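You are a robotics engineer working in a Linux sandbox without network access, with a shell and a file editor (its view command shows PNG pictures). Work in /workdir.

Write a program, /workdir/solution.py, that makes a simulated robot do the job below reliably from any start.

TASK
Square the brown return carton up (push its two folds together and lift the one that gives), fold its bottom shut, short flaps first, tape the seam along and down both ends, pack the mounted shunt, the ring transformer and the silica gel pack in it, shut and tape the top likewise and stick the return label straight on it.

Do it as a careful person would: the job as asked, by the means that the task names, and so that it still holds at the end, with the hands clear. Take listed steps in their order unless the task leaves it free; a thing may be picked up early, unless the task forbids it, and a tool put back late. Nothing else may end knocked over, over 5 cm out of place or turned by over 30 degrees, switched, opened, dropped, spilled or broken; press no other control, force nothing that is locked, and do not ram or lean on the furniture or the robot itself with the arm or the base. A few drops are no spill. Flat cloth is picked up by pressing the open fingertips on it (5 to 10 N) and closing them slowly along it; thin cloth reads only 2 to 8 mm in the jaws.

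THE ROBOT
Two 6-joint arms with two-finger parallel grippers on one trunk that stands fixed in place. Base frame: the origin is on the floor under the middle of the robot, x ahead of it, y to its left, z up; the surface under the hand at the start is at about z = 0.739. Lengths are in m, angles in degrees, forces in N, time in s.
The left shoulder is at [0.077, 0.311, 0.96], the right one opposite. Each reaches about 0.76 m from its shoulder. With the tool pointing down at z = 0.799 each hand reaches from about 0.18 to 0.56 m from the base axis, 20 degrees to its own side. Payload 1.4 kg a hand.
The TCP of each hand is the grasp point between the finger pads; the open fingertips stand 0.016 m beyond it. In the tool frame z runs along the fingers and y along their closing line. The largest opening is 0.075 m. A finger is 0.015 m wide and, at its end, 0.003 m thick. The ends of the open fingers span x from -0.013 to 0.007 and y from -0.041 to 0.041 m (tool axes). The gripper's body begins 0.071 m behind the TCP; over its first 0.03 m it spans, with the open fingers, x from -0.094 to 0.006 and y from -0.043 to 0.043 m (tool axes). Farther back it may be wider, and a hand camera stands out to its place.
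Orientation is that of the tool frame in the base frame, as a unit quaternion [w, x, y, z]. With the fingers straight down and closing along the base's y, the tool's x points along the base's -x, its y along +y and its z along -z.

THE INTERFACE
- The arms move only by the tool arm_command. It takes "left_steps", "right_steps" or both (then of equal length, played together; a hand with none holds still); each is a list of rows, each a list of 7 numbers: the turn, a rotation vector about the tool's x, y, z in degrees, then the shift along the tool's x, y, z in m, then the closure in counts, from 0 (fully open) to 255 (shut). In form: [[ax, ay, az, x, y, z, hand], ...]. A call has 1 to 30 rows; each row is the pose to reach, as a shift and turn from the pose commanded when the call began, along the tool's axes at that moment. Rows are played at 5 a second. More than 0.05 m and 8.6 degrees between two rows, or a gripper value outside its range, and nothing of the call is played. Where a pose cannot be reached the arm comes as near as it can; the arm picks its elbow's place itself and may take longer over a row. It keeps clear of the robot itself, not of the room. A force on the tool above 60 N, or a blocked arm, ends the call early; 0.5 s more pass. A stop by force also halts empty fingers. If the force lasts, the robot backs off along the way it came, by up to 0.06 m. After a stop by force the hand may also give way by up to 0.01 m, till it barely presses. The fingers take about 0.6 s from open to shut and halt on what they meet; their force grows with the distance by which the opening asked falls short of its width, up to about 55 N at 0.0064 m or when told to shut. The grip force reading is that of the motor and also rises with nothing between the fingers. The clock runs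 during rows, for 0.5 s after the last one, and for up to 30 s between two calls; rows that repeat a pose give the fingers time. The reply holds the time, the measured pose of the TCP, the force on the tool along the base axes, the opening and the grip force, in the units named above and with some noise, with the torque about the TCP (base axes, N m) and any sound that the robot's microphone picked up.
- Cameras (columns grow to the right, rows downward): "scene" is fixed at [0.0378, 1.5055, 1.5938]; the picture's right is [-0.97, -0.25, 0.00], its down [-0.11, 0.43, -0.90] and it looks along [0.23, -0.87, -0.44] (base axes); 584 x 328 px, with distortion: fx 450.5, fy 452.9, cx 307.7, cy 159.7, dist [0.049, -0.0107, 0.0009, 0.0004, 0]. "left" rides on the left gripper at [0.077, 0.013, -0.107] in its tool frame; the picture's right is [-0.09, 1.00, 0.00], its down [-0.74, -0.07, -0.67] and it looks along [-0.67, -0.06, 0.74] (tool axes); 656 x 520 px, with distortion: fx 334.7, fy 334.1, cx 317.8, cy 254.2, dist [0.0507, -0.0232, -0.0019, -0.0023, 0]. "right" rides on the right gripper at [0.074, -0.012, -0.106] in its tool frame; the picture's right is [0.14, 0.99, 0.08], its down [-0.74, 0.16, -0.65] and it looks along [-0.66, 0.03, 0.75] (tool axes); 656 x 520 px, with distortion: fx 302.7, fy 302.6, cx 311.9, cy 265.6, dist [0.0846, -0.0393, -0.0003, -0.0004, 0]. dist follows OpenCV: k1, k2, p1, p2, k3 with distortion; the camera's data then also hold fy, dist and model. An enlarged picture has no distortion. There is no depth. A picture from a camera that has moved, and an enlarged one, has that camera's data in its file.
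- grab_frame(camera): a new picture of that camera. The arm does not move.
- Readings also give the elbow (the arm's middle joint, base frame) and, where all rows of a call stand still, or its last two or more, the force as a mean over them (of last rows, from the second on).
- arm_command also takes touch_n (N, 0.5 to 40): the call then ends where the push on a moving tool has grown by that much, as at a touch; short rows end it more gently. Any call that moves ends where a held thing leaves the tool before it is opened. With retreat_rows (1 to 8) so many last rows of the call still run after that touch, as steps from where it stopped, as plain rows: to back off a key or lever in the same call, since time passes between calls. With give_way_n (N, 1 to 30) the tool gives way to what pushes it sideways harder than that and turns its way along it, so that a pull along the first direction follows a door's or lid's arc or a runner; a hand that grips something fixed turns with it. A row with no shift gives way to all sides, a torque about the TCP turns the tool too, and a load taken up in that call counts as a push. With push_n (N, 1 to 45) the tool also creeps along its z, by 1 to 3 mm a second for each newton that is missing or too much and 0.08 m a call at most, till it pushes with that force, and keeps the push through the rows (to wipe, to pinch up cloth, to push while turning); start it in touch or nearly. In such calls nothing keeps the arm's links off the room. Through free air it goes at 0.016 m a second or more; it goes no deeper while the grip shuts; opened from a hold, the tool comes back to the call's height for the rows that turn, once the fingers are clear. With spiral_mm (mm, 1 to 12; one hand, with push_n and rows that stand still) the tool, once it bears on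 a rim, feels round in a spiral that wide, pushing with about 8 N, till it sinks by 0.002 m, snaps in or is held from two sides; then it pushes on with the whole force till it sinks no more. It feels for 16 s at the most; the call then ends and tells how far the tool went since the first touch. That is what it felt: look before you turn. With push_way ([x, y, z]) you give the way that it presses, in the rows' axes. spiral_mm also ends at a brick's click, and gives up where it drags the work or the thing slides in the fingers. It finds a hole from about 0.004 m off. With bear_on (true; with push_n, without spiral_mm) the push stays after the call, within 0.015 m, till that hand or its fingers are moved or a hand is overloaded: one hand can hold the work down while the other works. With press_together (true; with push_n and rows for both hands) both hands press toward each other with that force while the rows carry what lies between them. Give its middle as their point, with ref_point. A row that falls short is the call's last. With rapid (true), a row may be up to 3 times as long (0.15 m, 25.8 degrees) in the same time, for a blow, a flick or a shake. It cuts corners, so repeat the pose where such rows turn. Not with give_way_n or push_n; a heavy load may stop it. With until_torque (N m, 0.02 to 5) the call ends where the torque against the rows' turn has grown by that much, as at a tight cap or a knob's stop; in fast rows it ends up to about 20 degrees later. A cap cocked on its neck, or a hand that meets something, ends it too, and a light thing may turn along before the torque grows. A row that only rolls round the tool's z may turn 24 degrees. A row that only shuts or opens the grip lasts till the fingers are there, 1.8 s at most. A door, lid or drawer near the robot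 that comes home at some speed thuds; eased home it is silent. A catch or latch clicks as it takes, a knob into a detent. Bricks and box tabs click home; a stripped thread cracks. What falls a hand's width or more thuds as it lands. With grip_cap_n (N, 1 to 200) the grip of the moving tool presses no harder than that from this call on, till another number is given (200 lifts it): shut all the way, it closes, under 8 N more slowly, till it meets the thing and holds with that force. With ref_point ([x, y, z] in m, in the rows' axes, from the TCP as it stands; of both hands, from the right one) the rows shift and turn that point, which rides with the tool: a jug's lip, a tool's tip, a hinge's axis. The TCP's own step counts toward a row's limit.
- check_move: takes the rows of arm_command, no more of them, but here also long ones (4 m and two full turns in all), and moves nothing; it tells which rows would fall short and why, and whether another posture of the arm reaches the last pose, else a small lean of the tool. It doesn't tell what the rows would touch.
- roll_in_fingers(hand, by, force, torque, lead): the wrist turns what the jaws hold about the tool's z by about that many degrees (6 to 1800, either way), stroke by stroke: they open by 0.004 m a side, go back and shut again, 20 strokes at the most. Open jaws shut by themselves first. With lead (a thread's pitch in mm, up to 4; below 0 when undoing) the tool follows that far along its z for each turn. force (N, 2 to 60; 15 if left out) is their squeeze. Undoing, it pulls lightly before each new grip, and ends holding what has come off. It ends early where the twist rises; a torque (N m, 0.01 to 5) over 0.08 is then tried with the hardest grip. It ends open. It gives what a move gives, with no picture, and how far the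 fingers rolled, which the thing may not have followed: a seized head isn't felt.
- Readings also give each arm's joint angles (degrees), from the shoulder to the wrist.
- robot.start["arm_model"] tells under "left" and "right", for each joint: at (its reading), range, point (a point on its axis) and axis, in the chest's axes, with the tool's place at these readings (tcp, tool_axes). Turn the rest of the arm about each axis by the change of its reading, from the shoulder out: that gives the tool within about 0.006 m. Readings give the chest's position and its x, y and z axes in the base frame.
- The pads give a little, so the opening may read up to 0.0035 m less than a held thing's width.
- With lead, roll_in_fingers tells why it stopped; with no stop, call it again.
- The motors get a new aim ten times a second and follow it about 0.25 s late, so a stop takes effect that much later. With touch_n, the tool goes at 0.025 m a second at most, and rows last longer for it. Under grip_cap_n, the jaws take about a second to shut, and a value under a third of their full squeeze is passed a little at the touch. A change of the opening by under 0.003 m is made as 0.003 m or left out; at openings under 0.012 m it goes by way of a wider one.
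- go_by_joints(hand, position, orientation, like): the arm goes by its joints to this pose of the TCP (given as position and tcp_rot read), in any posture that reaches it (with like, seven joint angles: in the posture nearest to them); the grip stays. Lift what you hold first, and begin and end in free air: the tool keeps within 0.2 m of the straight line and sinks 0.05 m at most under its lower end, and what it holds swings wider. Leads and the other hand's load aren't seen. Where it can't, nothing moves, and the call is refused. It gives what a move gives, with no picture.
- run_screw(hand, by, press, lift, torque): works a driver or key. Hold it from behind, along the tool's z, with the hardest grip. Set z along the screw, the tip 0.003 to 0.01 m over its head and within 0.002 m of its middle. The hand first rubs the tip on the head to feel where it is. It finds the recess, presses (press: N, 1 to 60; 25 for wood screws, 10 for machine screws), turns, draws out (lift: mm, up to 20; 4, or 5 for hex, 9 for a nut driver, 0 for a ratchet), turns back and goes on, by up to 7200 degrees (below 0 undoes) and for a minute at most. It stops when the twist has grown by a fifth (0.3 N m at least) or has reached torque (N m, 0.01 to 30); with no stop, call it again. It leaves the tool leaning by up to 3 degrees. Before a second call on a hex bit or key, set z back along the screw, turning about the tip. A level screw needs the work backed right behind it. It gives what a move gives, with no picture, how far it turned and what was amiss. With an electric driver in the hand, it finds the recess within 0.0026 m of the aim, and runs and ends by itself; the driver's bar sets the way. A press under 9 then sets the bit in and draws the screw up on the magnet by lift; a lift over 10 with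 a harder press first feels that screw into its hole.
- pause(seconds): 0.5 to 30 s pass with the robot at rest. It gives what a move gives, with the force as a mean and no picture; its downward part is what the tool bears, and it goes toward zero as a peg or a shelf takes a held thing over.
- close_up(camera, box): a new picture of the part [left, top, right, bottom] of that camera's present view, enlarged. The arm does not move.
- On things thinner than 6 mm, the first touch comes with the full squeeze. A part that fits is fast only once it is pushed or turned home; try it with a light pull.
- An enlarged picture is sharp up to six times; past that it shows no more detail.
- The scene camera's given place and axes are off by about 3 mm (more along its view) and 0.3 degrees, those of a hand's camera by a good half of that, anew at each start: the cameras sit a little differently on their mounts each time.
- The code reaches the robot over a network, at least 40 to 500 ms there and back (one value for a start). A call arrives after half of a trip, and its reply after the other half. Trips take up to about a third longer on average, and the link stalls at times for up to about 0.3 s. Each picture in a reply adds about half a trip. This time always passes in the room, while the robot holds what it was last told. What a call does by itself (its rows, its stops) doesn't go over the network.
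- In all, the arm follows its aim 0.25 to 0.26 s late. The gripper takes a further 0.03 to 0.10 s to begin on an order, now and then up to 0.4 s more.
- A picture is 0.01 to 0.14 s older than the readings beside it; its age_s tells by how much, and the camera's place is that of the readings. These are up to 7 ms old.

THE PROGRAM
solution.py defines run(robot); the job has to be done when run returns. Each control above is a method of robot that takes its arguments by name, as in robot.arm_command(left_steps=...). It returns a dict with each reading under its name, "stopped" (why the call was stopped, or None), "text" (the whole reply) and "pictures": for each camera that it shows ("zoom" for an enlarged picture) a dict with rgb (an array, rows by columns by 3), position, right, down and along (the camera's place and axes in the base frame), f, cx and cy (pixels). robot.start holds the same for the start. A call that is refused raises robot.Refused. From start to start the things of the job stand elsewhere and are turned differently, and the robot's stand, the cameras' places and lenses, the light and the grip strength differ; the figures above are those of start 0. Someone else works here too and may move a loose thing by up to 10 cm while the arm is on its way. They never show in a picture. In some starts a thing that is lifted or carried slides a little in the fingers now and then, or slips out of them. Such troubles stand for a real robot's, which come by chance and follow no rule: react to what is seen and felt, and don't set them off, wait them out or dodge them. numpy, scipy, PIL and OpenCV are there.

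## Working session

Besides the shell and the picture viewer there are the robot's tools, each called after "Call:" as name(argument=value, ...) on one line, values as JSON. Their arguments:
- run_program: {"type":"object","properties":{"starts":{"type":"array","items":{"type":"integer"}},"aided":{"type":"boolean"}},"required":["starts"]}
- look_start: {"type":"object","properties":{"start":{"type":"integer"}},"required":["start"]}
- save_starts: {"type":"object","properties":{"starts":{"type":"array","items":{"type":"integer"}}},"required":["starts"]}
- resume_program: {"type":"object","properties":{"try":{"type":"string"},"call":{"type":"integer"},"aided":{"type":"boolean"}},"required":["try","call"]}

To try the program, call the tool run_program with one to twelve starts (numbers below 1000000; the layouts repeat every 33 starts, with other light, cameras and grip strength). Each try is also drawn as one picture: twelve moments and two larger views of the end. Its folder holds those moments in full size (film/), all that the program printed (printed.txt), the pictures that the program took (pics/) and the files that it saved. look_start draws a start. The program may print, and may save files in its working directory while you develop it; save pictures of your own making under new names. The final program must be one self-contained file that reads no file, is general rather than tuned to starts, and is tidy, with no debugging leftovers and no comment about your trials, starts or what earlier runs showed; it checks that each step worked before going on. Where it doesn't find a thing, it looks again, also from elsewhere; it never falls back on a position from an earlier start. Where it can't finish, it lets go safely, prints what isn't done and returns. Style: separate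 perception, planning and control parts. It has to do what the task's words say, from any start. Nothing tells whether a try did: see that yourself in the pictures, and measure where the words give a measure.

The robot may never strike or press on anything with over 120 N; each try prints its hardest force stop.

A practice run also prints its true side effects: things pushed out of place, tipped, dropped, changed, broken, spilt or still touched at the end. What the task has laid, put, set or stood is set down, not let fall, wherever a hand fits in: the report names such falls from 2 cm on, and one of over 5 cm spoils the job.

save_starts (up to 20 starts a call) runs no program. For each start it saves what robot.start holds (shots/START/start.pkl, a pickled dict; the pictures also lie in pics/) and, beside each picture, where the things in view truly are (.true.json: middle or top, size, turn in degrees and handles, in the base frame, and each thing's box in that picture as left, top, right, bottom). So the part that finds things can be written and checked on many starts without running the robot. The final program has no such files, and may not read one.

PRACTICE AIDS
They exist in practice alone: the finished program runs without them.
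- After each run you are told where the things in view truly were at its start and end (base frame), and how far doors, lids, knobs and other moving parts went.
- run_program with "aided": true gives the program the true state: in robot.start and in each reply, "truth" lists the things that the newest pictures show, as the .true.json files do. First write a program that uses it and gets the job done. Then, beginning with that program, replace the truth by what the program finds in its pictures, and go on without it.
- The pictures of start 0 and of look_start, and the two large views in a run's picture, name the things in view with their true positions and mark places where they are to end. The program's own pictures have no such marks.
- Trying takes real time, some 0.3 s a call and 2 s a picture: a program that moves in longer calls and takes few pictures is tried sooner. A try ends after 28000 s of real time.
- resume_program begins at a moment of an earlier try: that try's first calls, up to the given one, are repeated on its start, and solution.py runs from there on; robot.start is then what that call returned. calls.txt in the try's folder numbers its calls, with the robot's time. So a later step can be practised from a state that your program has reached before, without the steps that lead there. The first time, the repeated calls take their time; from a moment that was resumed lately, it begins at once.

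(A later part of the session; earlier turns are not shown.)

```bash
cd /workdir && wc -l src/*.py && ls dev runs | head -150
```

```text
   188 src/a_geometry.py
   265 src/b_models.py
   253 src/c_vision.py
   303 src/d_finding.py
   124 src/e_planning.py
   511 src/f_plans.py
   282 src/g_control.py
   202 src/h_workcell.py
   140 src/i_handling.py
   317 src/j_carton.py
   105 src/k_job.py
  2690 total
dev:
all.sh
an1.py
an2.py
b.sh
build.sh
cal.pkl
cal.py
cal2.py
cal3.py
d.py
dry.py
drymore.py
dv.py
e1.py
e2.py
ed.py
hooks.py
kin0.py
ko.py
layouts.json
lg.py
lib0.py
m.png
mont.py
montage.py
o.py
scan.py
show.sh
sq.py
t.py
tail.py
tcal.py
tfind.py
tflap.py
ttab.py
up.py
v.py
vis.py

runs:
004_start10
005_start4
006_start1
006_start7
007_start16
008_start17
009_start4
010_start9
011_start9
012_start9
013_start9
014_start9
015_start9
016_start4
016_start7
016_start9
017_start4
017_start7
018_start4
018_start7
019_start9
020_start9
021_start9
022_start9
023_start9
024_start9
025_start9
026_start9
027_start9
028_start9
029_start9
030_start9
031_start9
032_start9
033_start9
034_start9
035_start9
036_start9
037_start9
038_start9
039_start9
040_start9
041_start9
042_start9
043_start9
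044_start9
045_start9
046_start9
047_start9
048_start9
049_start9
050_start9
051_start9
052_start9
053_start9
054_start9
055_start9
056_start9
057_start9
058_start9
059_start9
061_start0
061_start2
061_start21
061_start31
061_start5
061_start6
062_start0
062_start30
062_start9
063_start0
063_start14
063_start21
063_start3
063_start30
063_start9
064_start0
064_start14
064_start21
064_start3
064_start30
064_start9
065_start34
065_start35
065_start37
065_start38
065_start41
065_start42
065_start44
065_start57
066_start0
066_start1
```

```bash
cd /workdir && cat src/a_*.py src/b_*.py src/e_*.py
```

```text
import contextlib
import itertools
import re

import cv2
import numpy as np
from scipy.optimize import least_squares, minimize
from scipy.spatial.transform import Rotation

# ======================================================================== geometry

X, Y, Z = np.eye(3)
HANDS = ('left', 'right')
OTHER = {'left': 'right', 'right': 'left'}
SIDE = {'left': 1, 'right': -1}


class Failure(Exception):
    """A step that did not work."""


def norm(v):
    return np.linalg.norm(v, axis=-1)


def unit(v):
    v = np.asarray(v, float)
    return v / (norm(v)[..., None] + 1e-12)


def cosd(a):
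    return np.cos(np.radians(a))


def sind(a):
    return np.sin(np.radians(a))


def wrap(a, period=360.0):
    return (a + period / 2) % period - period / 2


def heading(v):
    return np.degrees(np.arctan2(v[1], v[0]))


def rot(axis, degrees):
    """Rotation matrices about one axis, for one angle or an array of them."""
    x, y, z = unit(axis)
    k = np.array([[0, -z, y], [z, 0, -x], [-y, x, 0]])
    a = np.radians(degrees)[..., None, None]
    return np.eye(3) + np.sin(a) * k + (1 - np.cos(a)) * (k @ k)


def turn_matrix(degrees):
    return Rotation.from_rotvec(np.radians(degrees)).as_matrix()


def turn_vector(R):
    return np.degrees(Rotation.from_matrix(R).as_rotvec())


def frame(z, x=None, y=None):
    """Axes with the given z and with x (or y) as near as possible to the given one."""
    z = unit(z)
    if x is None:
        x = np.cross(y, z)
    x = unit(x - z * (z @ x))
    return np.column_stack([x, np.cross(z, x), z])


def corners(low, high):
    return np.array(list(itertools.product(*zip(low, high))), float)


def grid(*values):
    """Every combination of the given values, as one array for each."""
    return [g.ravel().astype(float) for g in np.meshgrid(*values, indexing='ij')]


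def vectors(x, y, z):
    return np.stack(np.broadcast_arrays(x, y, z), -1).astype(float)


def apply(R, v):
    return (R @ np.asarray(v, float)[..., None])[..., 0]


class Pose:
    """A place and three axes, or an array of them."""

    def __init__(self, p=np.zeros(3), R=np.eye(3)):
        shape = np.broadcast_shapes(np.shape(p)[:-1], np.shape(R)[:-2])
        self.p, self.R = np.broadcast_to(p, shape + (3,)).astype(float), np.broadcast_to(R, shape + (3, 3)).astype(float)

    @staticmethod
    def row(poses):
        """These poses one after another, along a new last index."""
        return Pose(np.stack(np.broadcast_arrays(*[t.p for t in poses]), -2),
                    np.stack(np.broadcast_arrays(*[t.R for t in poses]), -3))

    def __getitem__(self, index):
        return Pose(self.p[index], self.R[index])

    def __len__(self):
        return len(self.p)

    def __call__(self, points):
        return self.p + (np.asarray(points, float) @ self.R.T if self.R.ndim == 2 else apply(self.R, points))

    def __mul__(self, other):
        return Pose(self(other.p), self.R @ other.R)

    def __add__(self, shift):
        return Pose(self.p + shift, self.R)

    def __sub__(self, shift):
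        return Pose(self.p - shift, self.R)

    def local(self, points):
        return (np.asarray(points, float) - self.p) @ self.R

    def inverse(self):
        back = np.swapaxes(self.R, -1, -2)
        return Pose(-apply(back, self.p), back)

    def turned(self, R, about):
        return Pose(about + apply(R, self.p - about), R @ self.R)

    def towards(self, other, share):
        return Pose(self.p + np.multiply.outer(share, other.p - self.p),
                    self.R @ turn_matrix(np.multiply.outer(share, turn_vector(self.R.T @ other.R))))

    def angle_to(self, other):
        return norm(turn_vector(self.R.T @ other.R))


class Boxes:
    """Oriented boxes: centres, axes and half sizes."""

    def __init__(self, centres=(), axes=(), halves=()):
        self.C, self.H = np.reshape(centres, (-1, 3)), np.reshape(halves, (-1, 3))
        self.R = np.reshape(axes, (-1, 3, 3))

    @staticmethod
    def between(low, high):
        return Boxes(np.add(low, high) / 2, np.eye(3), np.subtract(high, low) / 2)

    def __add__(self, other):
        return Boxes(*(np.concatenate(pair) for pair in ((self.C, other.C), (self.R, other.R), (self.H, other.H))))

    def __getitem__(self, index):
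        return Boxes(self.C[index], self.R[index], self.H[index])

    def __len__(self):
        return len(self.C)

    def at(self, pose):
        return Boxes(pose(self.C), pose.R @ self.R, self.H)

    def points(self, index, local):
        """Places given by box number and by coordinates from -1 to 1."""
        return self.C[index] + np.einsum('nij,nj->ni', self.R[index], local * self.H[index])

    def corners(self):
        return self.C[:, None] + (corners(-np.ones(3), np.ones(3)) * self.H[:, None]) @ self.R.transpose(0, 2, 1)

    def distance(self, points):
        """Signed distance of points from the nearest box."""
        best = np.full(points.shape[:-1], np.inf)
        for c, R, h in zip(self.C, self.R, self.H):
            d = np.abs((points - c) @ R) - h
            best = np.minimum(best, norm(np.maximum(d, 0)) + np.minimum(d.max(-1), 0))
        return best

    def cast(self, origin, rays):
        """First hit of each ray: its length, the box, the axis of the face and the face's normal."""
        o = np.einsum('bi,bij->bj', origin - self.C, self.R)
        d = np.einsum('ni,bij->nbj', rays, self.R)
        d = np.where(np.abs(d) < 1e-9, 1e-9, d)
        enter, leave = (-np.sign(d) * self.H - o) / d, (np.sign(d) * self.H - o) / d
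        t = enter.max(2)
        t = np.where((t < leave.min(2)) & (t > 0), t, np.inf)
        box, n = t.argmin(1), np.arange(len(rays))
        axis = enter[n, box].argmax(1)
        return t[n, box], box, axis, self.R[box, :, axis] * -np.sign(d[n, box, axis])[:, None]


# ======================================================================== models of the arms and of the carton

JOINT_LOW = np.array([-148, -88, 16, -88, 2, -118.0])
JOINT_HIGH = np.array([173, 118, 175, 88, 178, 118.0])
JOINT_STIFFNESS = np.array([80, 80, 80, 10, 10, 10.0])
UPPER_ARM, FOREARM, WRIST_LINK = 0.264, np.array([0.245, 0, 0.06]), 0.074
WRIST_TO_TCP = np.array([0.044, 0, 0.1663])
FULL_OPENING = 0.075
TIP = np.array([-0.0015, 0, 0.016])


def arm_base(hand):
    return np.array([0.06, 0.3 * SIDE[hand], 0.96])


def forward(hand, q):
    """TCP, tool axes, and a point and an axis of each joint, for joint angles (..., 6)."""
    s, q = SIDE[hand], np.asarray(q, float)
    R1 = rot(Z, -s * q[..., 0])
    shoulder = arm_base(hand) + 0.02 * R1[..., 0]
    R2 = R1 @ rot(Y, q[..., 1])
    elbow = shoulder + UPPER_ARM * R2[..., 2]
    R3 = R2 @ rot(Y, q[..., 2] - 90)
    wrist = elbow + R3 @ FOREARM
    R4 = R3 @ rot(Y, q[..., 3])
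    centre = wrist + WRIST_LINK * R4[..., 0]
    R = R4 @ rot(Z, s * (q[..., 4] - 90)) @ rot(X, -s * q[..., 5]) @ rot(Y, 90.0)
    points = np.stack([shoulder - 0.02 * R1[..., 0], shoulder, elbow, wrist, centre, centre], -2)
    axes = np.stack([-s * R1[..., 2], R1[..., 1], R1[..., 1], R1[..., 1], s * R4[..., 2], -s * R[..., 2]], -2)
    return centre + R @ WRIST_TO_TCP, R, points, axes


def inverse(hand, p, R):
    """Joint angles for tool poses; a pose out of reach gets an elbow angle below its range."""
    s, z = SIDE[hand], R[..., 2]
    w = p - R @ WRIST_TO_TCP - arm_base(hand)
    a = np.arctan2(w[..., 1], w[..., 0])
    out = np.stack([np.cos(a), np.sin(a), 0 * a], -1)
    across = np.cross(Z, out)
    yaw = np.arcsin(np.clip((z * across).sum(-1), -1, 1))
    pitch = wrap(np.arctan2(-z[..., 2], (z * out).sum(-1)) - 1, 2 * np.pi) + 1
    link = np.cos(pitch)[..., None] * out - np.sin(pitch)[..., None] * Z
    w = w - WRIST_LINK * link
    r, h = (w * out).sum(-1) - 0.02, w[..., 2]
    l1, l2, d = UPPER_ARM, norm(FOREARM), np.hypot(r, h)
    shoulder = np.degrees(np.arctan2(r, h) - np.arccos(np.clip((l1 * l1 + d * d - l2 * l2) / (2 * l1 * d), -1, 1)))
    elbow = 180 - np.degrees(np.arccos(np.clip((l1 * l1 + l2 * l2 - d * d) / (2 * l1 * l2), -1, 1))
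                             - np.arctan2(FOREARM[2], FOREARM[0]))
    level = np.cross(across, link)
    roll = np.arctan2((np.cross(level, R[..., 0]) * z).sum(-1), (level * R[..., 0]).sum(-1))
    return np.stack([-s * np.degrees(a), shoulder, elbow - 500 * np.maximum(0, d - l1 - l2),
                     np.degrees(pitch) - shoulder - elbow + 90, 90 + s * np.degrees(yaw), -s * np.degrees(roll)], -1)


def joint_margin(q):
    """Degrees left to the nearest end of a joint's useful range."""
    return np.minimum(q - JOINT_LOW - [0, 0, 12, 0, 6, 0], JOINT_HIGH - [0, 0, 10, 0, 6, 0] - q).min(-1)


class ArmModel:
    """Where the tool and its camera truly are for given readings.

    The parameters are joint zeros (6), shift (3) and tilt (2) of the arm's base, the wrist's sag (1),
    and shift (3) and turn (3) of the camera on its bracket."""

    SPREAD = np.array([1, 1, 1, 2, 2.5, 3, .007, .005, .005, .25, .25, .35, .002, .002, .003, .2, .2, .2])
    MEAN = 0.4 * np.eye(18)[11]

    def __init__(self, hand, mount):
        self.hand, self.mount, self.x = hand, mount, self.MEAN.copy()

    def _errors(self, q):
        pitch = q[..., 1] + q[..., 2] + q[..., 3] - 90
        return self.x[:6] + (self.x[11] * cosd(pitch) * (0.76 + 0.48 * sind(q[..., 4])))[..., None] * np.eye(6)[3]

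    def _base(self):
        base = arm_base(self.hand)
        return Pose().turned(turn_matrix([*self.x[9:11], 0]), base) + self.x[6:9]

    def chain(self, q):
        base = self._base()
        p, R, points, axes = forward(self.hand, q + self._errors(q))
        return base(p), base.R @ R, base(points), axes @ base.R.T

    def tool(self, q):
        return Pose(*self.chain(q)[:2])

    def as_read(self):
        """The arm as the robot itself takes it to be."""
        model = ArmModel(self.hand, self.mount)
        model.x = 0 * self.x
        return model

    def camera_mount(self):
        return self.mount * Pose(self.x[12:15], turn_matrix(self.x[15:18]))

    def joints(self, poses):
        """Readings at which the tool truly has these poses."""
        read = self._base().inverse() * (poses if isinstance(poses, Pose) else Pose.row(poses))
        q = inverse(self.hand, read.p, read.R)
        return q - self._errors(q)


FINGER_HULL = np.array([[.006, 0, .016], [-.009, 0, .016], [.006, .003, .016], [-.009, .003, .016], [.006, .012, -.02],
                        [-.04, .012, -.02], [-.055, 0, -.035], [.006, .026, -.052], [-.098, .026, -.054],
                        [-.098, 0, -.054], [.006, 0, -.07], [.006, .026, -.07], [-.098, 0, -.07], [-.098, .026, -.07]])
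FINGER_BALLS = np.array([[.002, .0015, .013, .003], [-.005, .0015, .013, .003], [.001, .003, .002, .005],
                         [-.015, .003, .002, .005], [-.001, .005, -.014, .007], [-.018, .005, -.014, .007],
                         [-.031, .004, -.016, .006], [-.004, .009, -.035, .011], [-.025, .009, -.035, .011],
                         [-.046, .007, -.037, .009], [-.007, .013, -.058, .014], [-.033, .013, -.058, .014],
                         [-.058, .013, -.058, .014], [-.084, .011, -.062, .013]])
BODY_BALLS = np.array([[x, y, -.079, .014] for x in (-.007, -.032, -.057, -.082) for y in (-.032, 0, .032)]
                      + [[-.044, 0, -z, .033] for z in (.11, .14, .17)]
                      + [[0, 0, -.135, .011], [.025, 0, -.13, .011], [.05, 0, -.125, .013], [.085, 0, -.12, .026]])


def gripper_hulls(opening):
    """Convex parts of the gripper in the tool frame."""
    fingers = [(FINGER_HULL + Y * opening / 2) * [1, s, 1] for s in (-1, 1)]
    return fingers + [corners([-.098, -.05, -.09], [.008, .05, -.062]), corners([-.08, -.04, -.19], [-.01, .04, -.085])]


def gripper_balls(opening):
    """Balls (x, y, z, radius) that fill the gripper, in the tool frame."""
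    fingers = [(FINGER_BALLS + [0, opening / 2, 0, 0]) * [1, s, 1, 1] for s in (-1, 1)]
    return np.vstack(fingers + [BODY_BALLS])


def arm_balls(model, q, tool_balls):
    """Centres and radii of balls that fill the tool and the arm, for joint angles (..., 6)."""
    p, R, points, axes = model.chain(q)
    shoulder, elbow, wrist, centre = (points[..., k, :] for k in (1, 2, 3, 4))
    up = SIDE[model.hand] * axes[..., 4, :]
    links = [centre + 0.048 * up, centre, wrist, (wrist + centre) / 2 + 0.03 * up, elbow, (shoulder + elbow) / 2]
    forearm = unit(FOREARM[0] * (wrist - elbow) + FOREARM[2] * np.cross(axes[..., 2, :], wrist - elbow))
    links += [wrist - length * forearm for length in (0.055, 0.11, 0.16, 0.21)]
    radii = [.04, .037, .042, .035, .05, .045, .042, .042, .042, .042]
    centres = np.concatenate([p[..., None, :] + tool_balls[:, :3] @ np.swapaxes(R, -1, -2), np.stack(links, -2)], -2)
    return centres, np.concatenate([tool_balls[:, 3], radii])


LENGTH, WIDTH, FLAP, CARD = 0.22, 0.15, 0.076, 0.004
HALF_HEIGHT = (0.0556, 0.0517)
FLAP_INSET = (0.002, 0.004)


def carton_panels(opening, flaps=np.zeros(8)):
    """The carton's panels about the middle of its front wall, with y toward the top.

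    Walls 0-3 (front, right, back, left), their bottom flaps 4-7 and their top flaps 8-11."""
    parts, hinge = [None] * 12, np.array([-LENGTH / 2, 0, CARD / 2])
    for k, (angle, length) in enumerate(((0, LENGTH), (opening, WIDTH), (180, LENGTH), (180 + opening, WIDTH))):
        R, half = rot(Y, -float(angle)), HALF_HEIGHT[k % 2]
        centre = hinge + R @ [length / 2, 0, -CARD / 2]
        hinge = hinge + length * R[:, 0]
        parts[k] = centre, R, [length / 2, half, CARD / 2]
        for end, s in enumerate((-1, 1)):
            F = R @ rot(X, s * float(flaps[4 * end + k]))
            parts[4 + 4 * end + k] = (centre + s * half * Y + s * FLAP / 2 * F[:, 1], F,
                                      [length / 2 - FLAP_INSET[k % 2], FLAP / 2, CARD / 2])
    return Boxes(*zip(*parts))


BOTTOM, TOP = 0, 1


class Carton:
    """The pose of the carton's front wall, how far its walls are opened, and the angles of its flaps."""

    def __init__(self, pose, opening=2.0, flaps=np.zeros(8)):
        self.pose, self.opening, self.flaps = pose, opening, np.array(flaps, float)
        self.panels = carton_panels(opening, flaps).at(pose)
        self.middle = self.panels.C[:4].mean(0)
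        self.upper_end = None if abs(pose.R[2, 1]) < 0.7 else int(pose.R[2, 1] > 0)

    def moved(self, motion):
        return Carton(motion * self.pose, self.opening, self.flaps)

    def slide(self, place, turn):
        """The level motion that turns the carton and brings its middle over a place."""
        return Pose().turned(rot(Z, turn), self.middle) + (place - self.middle) * [1, 1, 0]

    def resting(self, table):
        return self.moved(Pose((table - self.panels.corners()[..., 2].min()) * Z))

    def squared(self, side):
        """The same with its walls square and this one in its place."""
        square = Carton(self.pose, 90, self.flaps)
        return square.moved(Pose(self.panels.C[side] - square.panels.C[side]))

    def folded(self, sides, angle):
        """The same with these flaps of the upper end at another angle."""
        flaps = self.flaps.copy()
        flaps[4 * self.upper_end + np.array(sides)] = angle
        return Carton(self.pose, self.opening, flaps)

    def upper_flaps(self):
        return self.flaps[4 * self.upper_end:][:4]

    def standing_sides(self):
        return [side for side in (0, 2) if self.upper_flaps()[side] < 25]

    def outward(self, side):
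        return -self.panels.R[side, :, 2]

    def side(self, way, among=range(4)):
        return max(among, key=lambda k: self.outward(k) @ way)

    def lid(self, yaw):
        """The middle of the upper end, with x along the seam as near as possible to a heading."""
        x = self.pose.R[:, 0] * np.sign(cosd(heading(self.pose.R[:, 0]) - yaw))
        return Pose(self.middle + HALF_HEIGHT[0] * Z, frame(Z, x=x))


SHUNT, RING, SILICA, GUN, LABEL = 'mounted shunt', 'ring transformer', 'silica gel pack', 'tape gun', 'return label'
GOODS = (SHUNT, RING, SILICA)
ROLLER = np.array([.1415, -.0505, 0])


def ring_of_balls(x, y, z, radius, ball):
    return [[x + radius * cosd(a), y + radius * sind(a), z, ball] for a in range(0, 360, 60)]


class Build:
    """A kind of loose thing: its boxes and balls, its weight, and where, how wide and how hard it is gripped."""

    def __init__(self, hand, boxes, balls=(), weight=0.0, spot=np.zeros(3), width=0.0, squeeze=200, turns=(0,), shifts=(0,)):
        self.hand, self.boxes, self.balls = hand, sum((Boxes.between(*b) for b in boxes), Boxes()), np.reshape(balls, (-1, 4))
        self.weight, self.spot, self.width, self.squeeze = weight, np.array(spot), width, squeeze
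        self.turns, self.shifts = turns, shifts


BUILDS = {
    SHUNT: Build('left', [([-.0625, -.018, 0], [.0625, .018, .031])], [[x, 0, .016, .019] for x in np.linspace(-.048, .048, 5)],
                 2.0, [0, 0, .006], .036, 40),
    RING: Build('left', [([-.028, -.028, 0], [.028, .028, .037]), ([-.019, .024, 0], [.019, .044, .037])],
                ring_of_balls(0, 0, .018, .01, .02) + [[0, .028, .018, .02]], 1.5, [0, 0, .008], .056, 30, (50, 70, 90, 110, 130)),
    SILICA: Build('left', [([-.0425, -.026, 0], [.0425, .026, .028])],
                  [[x, y, .014, .016] for x in (-.028, 0, .028) for y in (-.012, .012)], 0.5, [0, 0, .008], .052, 6,
                  shifts=(0, -.02, .02)),
    GUN: Build('right', [([-.154, -.029, -.022], [-.02, -.006, .022]), ([-.02, -.046, -.029], [.088, .062, .029]),
                         ([.088, -.063, -.029], [.154, -.02, .027])],
               [[x, -.0175, 0, .024] for x in (-.135, -.1, -.065, -.03)] + ring_of_balls(.034, .008, 0, .028, .031)
               + [[.105, -.04, 0, .027], [.135, -.045, 0, .027]], 4.2, [-.05, -.0175, -.0115], .022),
    LABEL: Build('right', [([-.06, -.04, -.075], [.06, .085, 0]), ([-.038, -.057, -.004], [.038, -.04, 0])])}


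class Thing:
    """A loose thing as it was last seen or put. `grip` is the tool's pose on it while it is held."""

    def __init__(self, name, pose, scale=1.0):
        self.name, self.build, self.hand = name, BUILDS[name], BUILDS[name].hand
        self.pose, self.home, self.scale, self.grip, self.lost = pose, pose, scale, None, False

    def boxes(self):
        boxes = self.build.boxes
        return Boxes(boxes.C * self.scale, boxes.R, boxes.H * self.scale).at(self.pose)

    def balls(self):
        return self.build.balls * self.scale

    def width(self):
        return self.build.width * self.scale


# ======================================================================== planning: clearance and ways

ROBOT_BODY = Boxes.between([-.1, -.5, .825], [.155, .5, .895]) + Boxes.between([-.2, -.07, 0], [.03, .07, 1.8])


class Space:
    """What one arm, with what it holds, has to keep clear of."""

    def __init__(self, model, tool_balls, obstacles, other_balls):
        self.model, self.tool_balls = model, tool_balls
        self.obstacles, self.other_balls = obstacles + ROBOT_BODY, other_balls

    def clearance(self, q):
        centres, radii = arm_balls(self.model, np.atleast_2d(q), self.tool_balls)
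        gap = (self.obstacles.distance(centres) - radii).min(1)
        if self.other_balls is not None:
            others, other_radii = self.other_balls
            square = (centres ** 2).sum(2)[..., None] + (others ** 2).sum(1) - 2 * centres @ others.T
            gap = np.minimum(gap, (np.sqrt(np.maximum(square, 0)) - radii[:, None] - other_radii).min((1, 2)) - 0.01)
        return gap

    def find_way(self, start, goal, margin=0.025):
        """Joint angles along a free way: straight if that is free, else by two growing trees."""
        ends = np.array([start, goal])
        end_gaps = np.minimum(self.clearance(ends) - 0.003, margin)

        def free(a, b):
            q = np.linspace(a, b, int(np.abs(b - a).max() / 2.5) + 2)
            from_ends = np.abs(q[:, None] - ends).max(2)
            return np.all(self.clearance(q) >= np.minimum((end_gaps + 0.0012 * np.maximum(from_ends - 2, 0)).min(1), margin))

        if free(start, goal):
            return [start, goal]
        rng = np.random.default_rng(0)
        low = np.maximum(ends.min(0) - [30, 50, 50, 50, 40, 40], JOINT_LOW + [3, 3, 15, 3, 12, 3])
        high = np.minimum(ends.max(0) + [30, 20, 30, 50, 40, 40], JOINT_HIGH - [3, 3, 12, 3, 12, 3])
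        trees = [[[start]], [[goal]]]
        for k in range(700):
            grown, other = trees[k % 2], trees[1 - k % 2]
            target = rng.uniform(low, high)
            branch = min(grown, key=lambda b: norm(b[-1] - target))
            node = branch[-1] + (target - branch[-1]) * min(1, rng.uniform(10, 60) / norm(target - branch[-1]))
            if not free(branch[-1], node):
                continue
            grown.append(branch + [node])
            meeting = min(other, key=lambda b: norm(b[-1] - node))
            if free(node, meeting[-1]):
                way = grown[-1] + meeting[::-1]
                return shorten(way if k % 2 == 0 else way[::-1], free, rng)
        if margin > 0.01:
            return self.find_way(start, goal, margin - 0.008)
        raise Failure('no free way for the %s arm' % self.model.hand)


def shorten(way, free, rng):
    for _ in range(30):
        if len(way) < 3:
            break
        i, j = sorted(rng.choice(len(way) - 1, 2, replace=False))
        a, b = (way[k] + rng.choice([rng.uniform(), end]) * (way[k + 1] - way[k]) for k, end in ((i, 0), (j, 1)))
        if free(a, b):
            way = way[:i + 1] + [a, b] + way[j + 1:]
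            way = [q for k, q in enumerate(way) if k == 0 or norm(q - way[k - 1]) > 1e-6]
    return way


def ball_gaps(a, b):
    """Least distance between two sets of balls, for any leading indices."""
    square = (a[0] ** 2).sum(-1)[..., None] + (b[0] ** 2).sum(-1)[..., None, :] - 2 * a[0] @ np.swapaxes(b[0], -1, -2)
    return (np.sqrt(np.maximum(square, 0)) - a[1][:, None] - b[1]).min((-1, -2))


def merit(value, enough):
    """Up to 1 for a margin that is large enough, and far below 0 for one that is used up."""
    return np.minimum(value / enough, 1) + 3 * np.minimum(value / enough - 0.2, 0)


class Options:
    """The best of many ways (n x m poses) that one hand could take.

    The whole arm keeps clear of `room`. All of it but the last `bare` metres of the fingers keeps clear of `work`,
    which is given once or for each of the m stages. `forces` are those that the tool is to exert at the stages.
    `index`, `score` and `ways` list the best ones; `scores` rates all, with minus infinity for those that won't do."""

    def __init__(self, arm, ways, room, work=Boxes(), cost=0.0, opening=0.0, forces=np.zeros(3), bare=0.035, keep=50, least=0):
        q = arm.model.joints(ways)
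        asked = q + arm.twist(q, np.asarray(forces), arm.point) + arm.twist(q, arm.weight * Z, arm.middle)
        jump = np.abs(np.diff(q, axis=1, prepend=q[:, :1])).max(2)
        margin = np.min([joint_margin(q), joint_margin(asked), 75 - jump], (0, 2))
        score = merit(margin, 15) - cost
        best = np.argsort(-score)[:max(1, min(15 * keep, (margin > 0).sum()))]
        tool = np.vstack([gripper_balls(opening), arm.load_balls])
        centres, radii = arm_balls(arm.model, q[best], tool)
        counted = np.ones(len(radii), bool)
        counted[:len(tool)] = tool[:, 2] < TIP[2] - bare
        counted[len(tool) - len(arm.load_balls):len(tool)] = bare == 0
        stages = [work] * q.shape[1] if isinstance(work, Boxes) else work
        work_gap = np.min([(w.distance(centres[:, k, counted]) - radii[counted]).min(1) for k, w in enumerate(stages)], 0)
        room_gap = ((room + ROBOT_BODY).distance(centres) - radii).min((1, 2))
        score = score[best] + 2 * merit(room_gap, 0.025) + 2 * merit(work_gap, 0.012)
        self.scores = np.full(len(q), -np.inf)
        self.scores[best] = np.where((margin[best] > least) & (np.minimum(room_gap, work_gap) > -0.002), score, -np.inf)
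        kept = np.argsort(-score)[:keep]
        self.index, self.score, self.ways = best[kept], score[kept], ways[best[kept]]
        self.margins = np.column_stack([margin[self.index], 1e3 * room_gap[kept], 1e3 * work_gap[kept]])
        self.true = centres[kept], radii
        self.told = arm_balls(arm.model.as_read(), asked[self.index], gripper_balls(opening))

    @classmethod
    def staying(cls, arm, forces=np.zeros((1, 3))):
        return cls(arm, Pose.row([arm.goal] * len(forces))[None], Boxes(), opening=arm.opening, forces=arm.force + forces)

    def beside(self, other, enough):
        """The best pair of ways for both hands: its score and its rank among the options of each hand."""
        gaps = np.array([np.minimum(ball_gaps((self.true[0][k], self.true[1]), other.true),
                                    ball_gaps((self.told[0][k], self.told[1]), other.told) - 0.01).min(1)
                         for k in range(len(self.index))])
        score = self.score[:, None] + other.score + 2 * merit(gaps, enough)
        i, j = np.unravel_index(score.argmax(), score.shape)
        self.gap = gaps[i, j]
        return score[i, j], i, j
```

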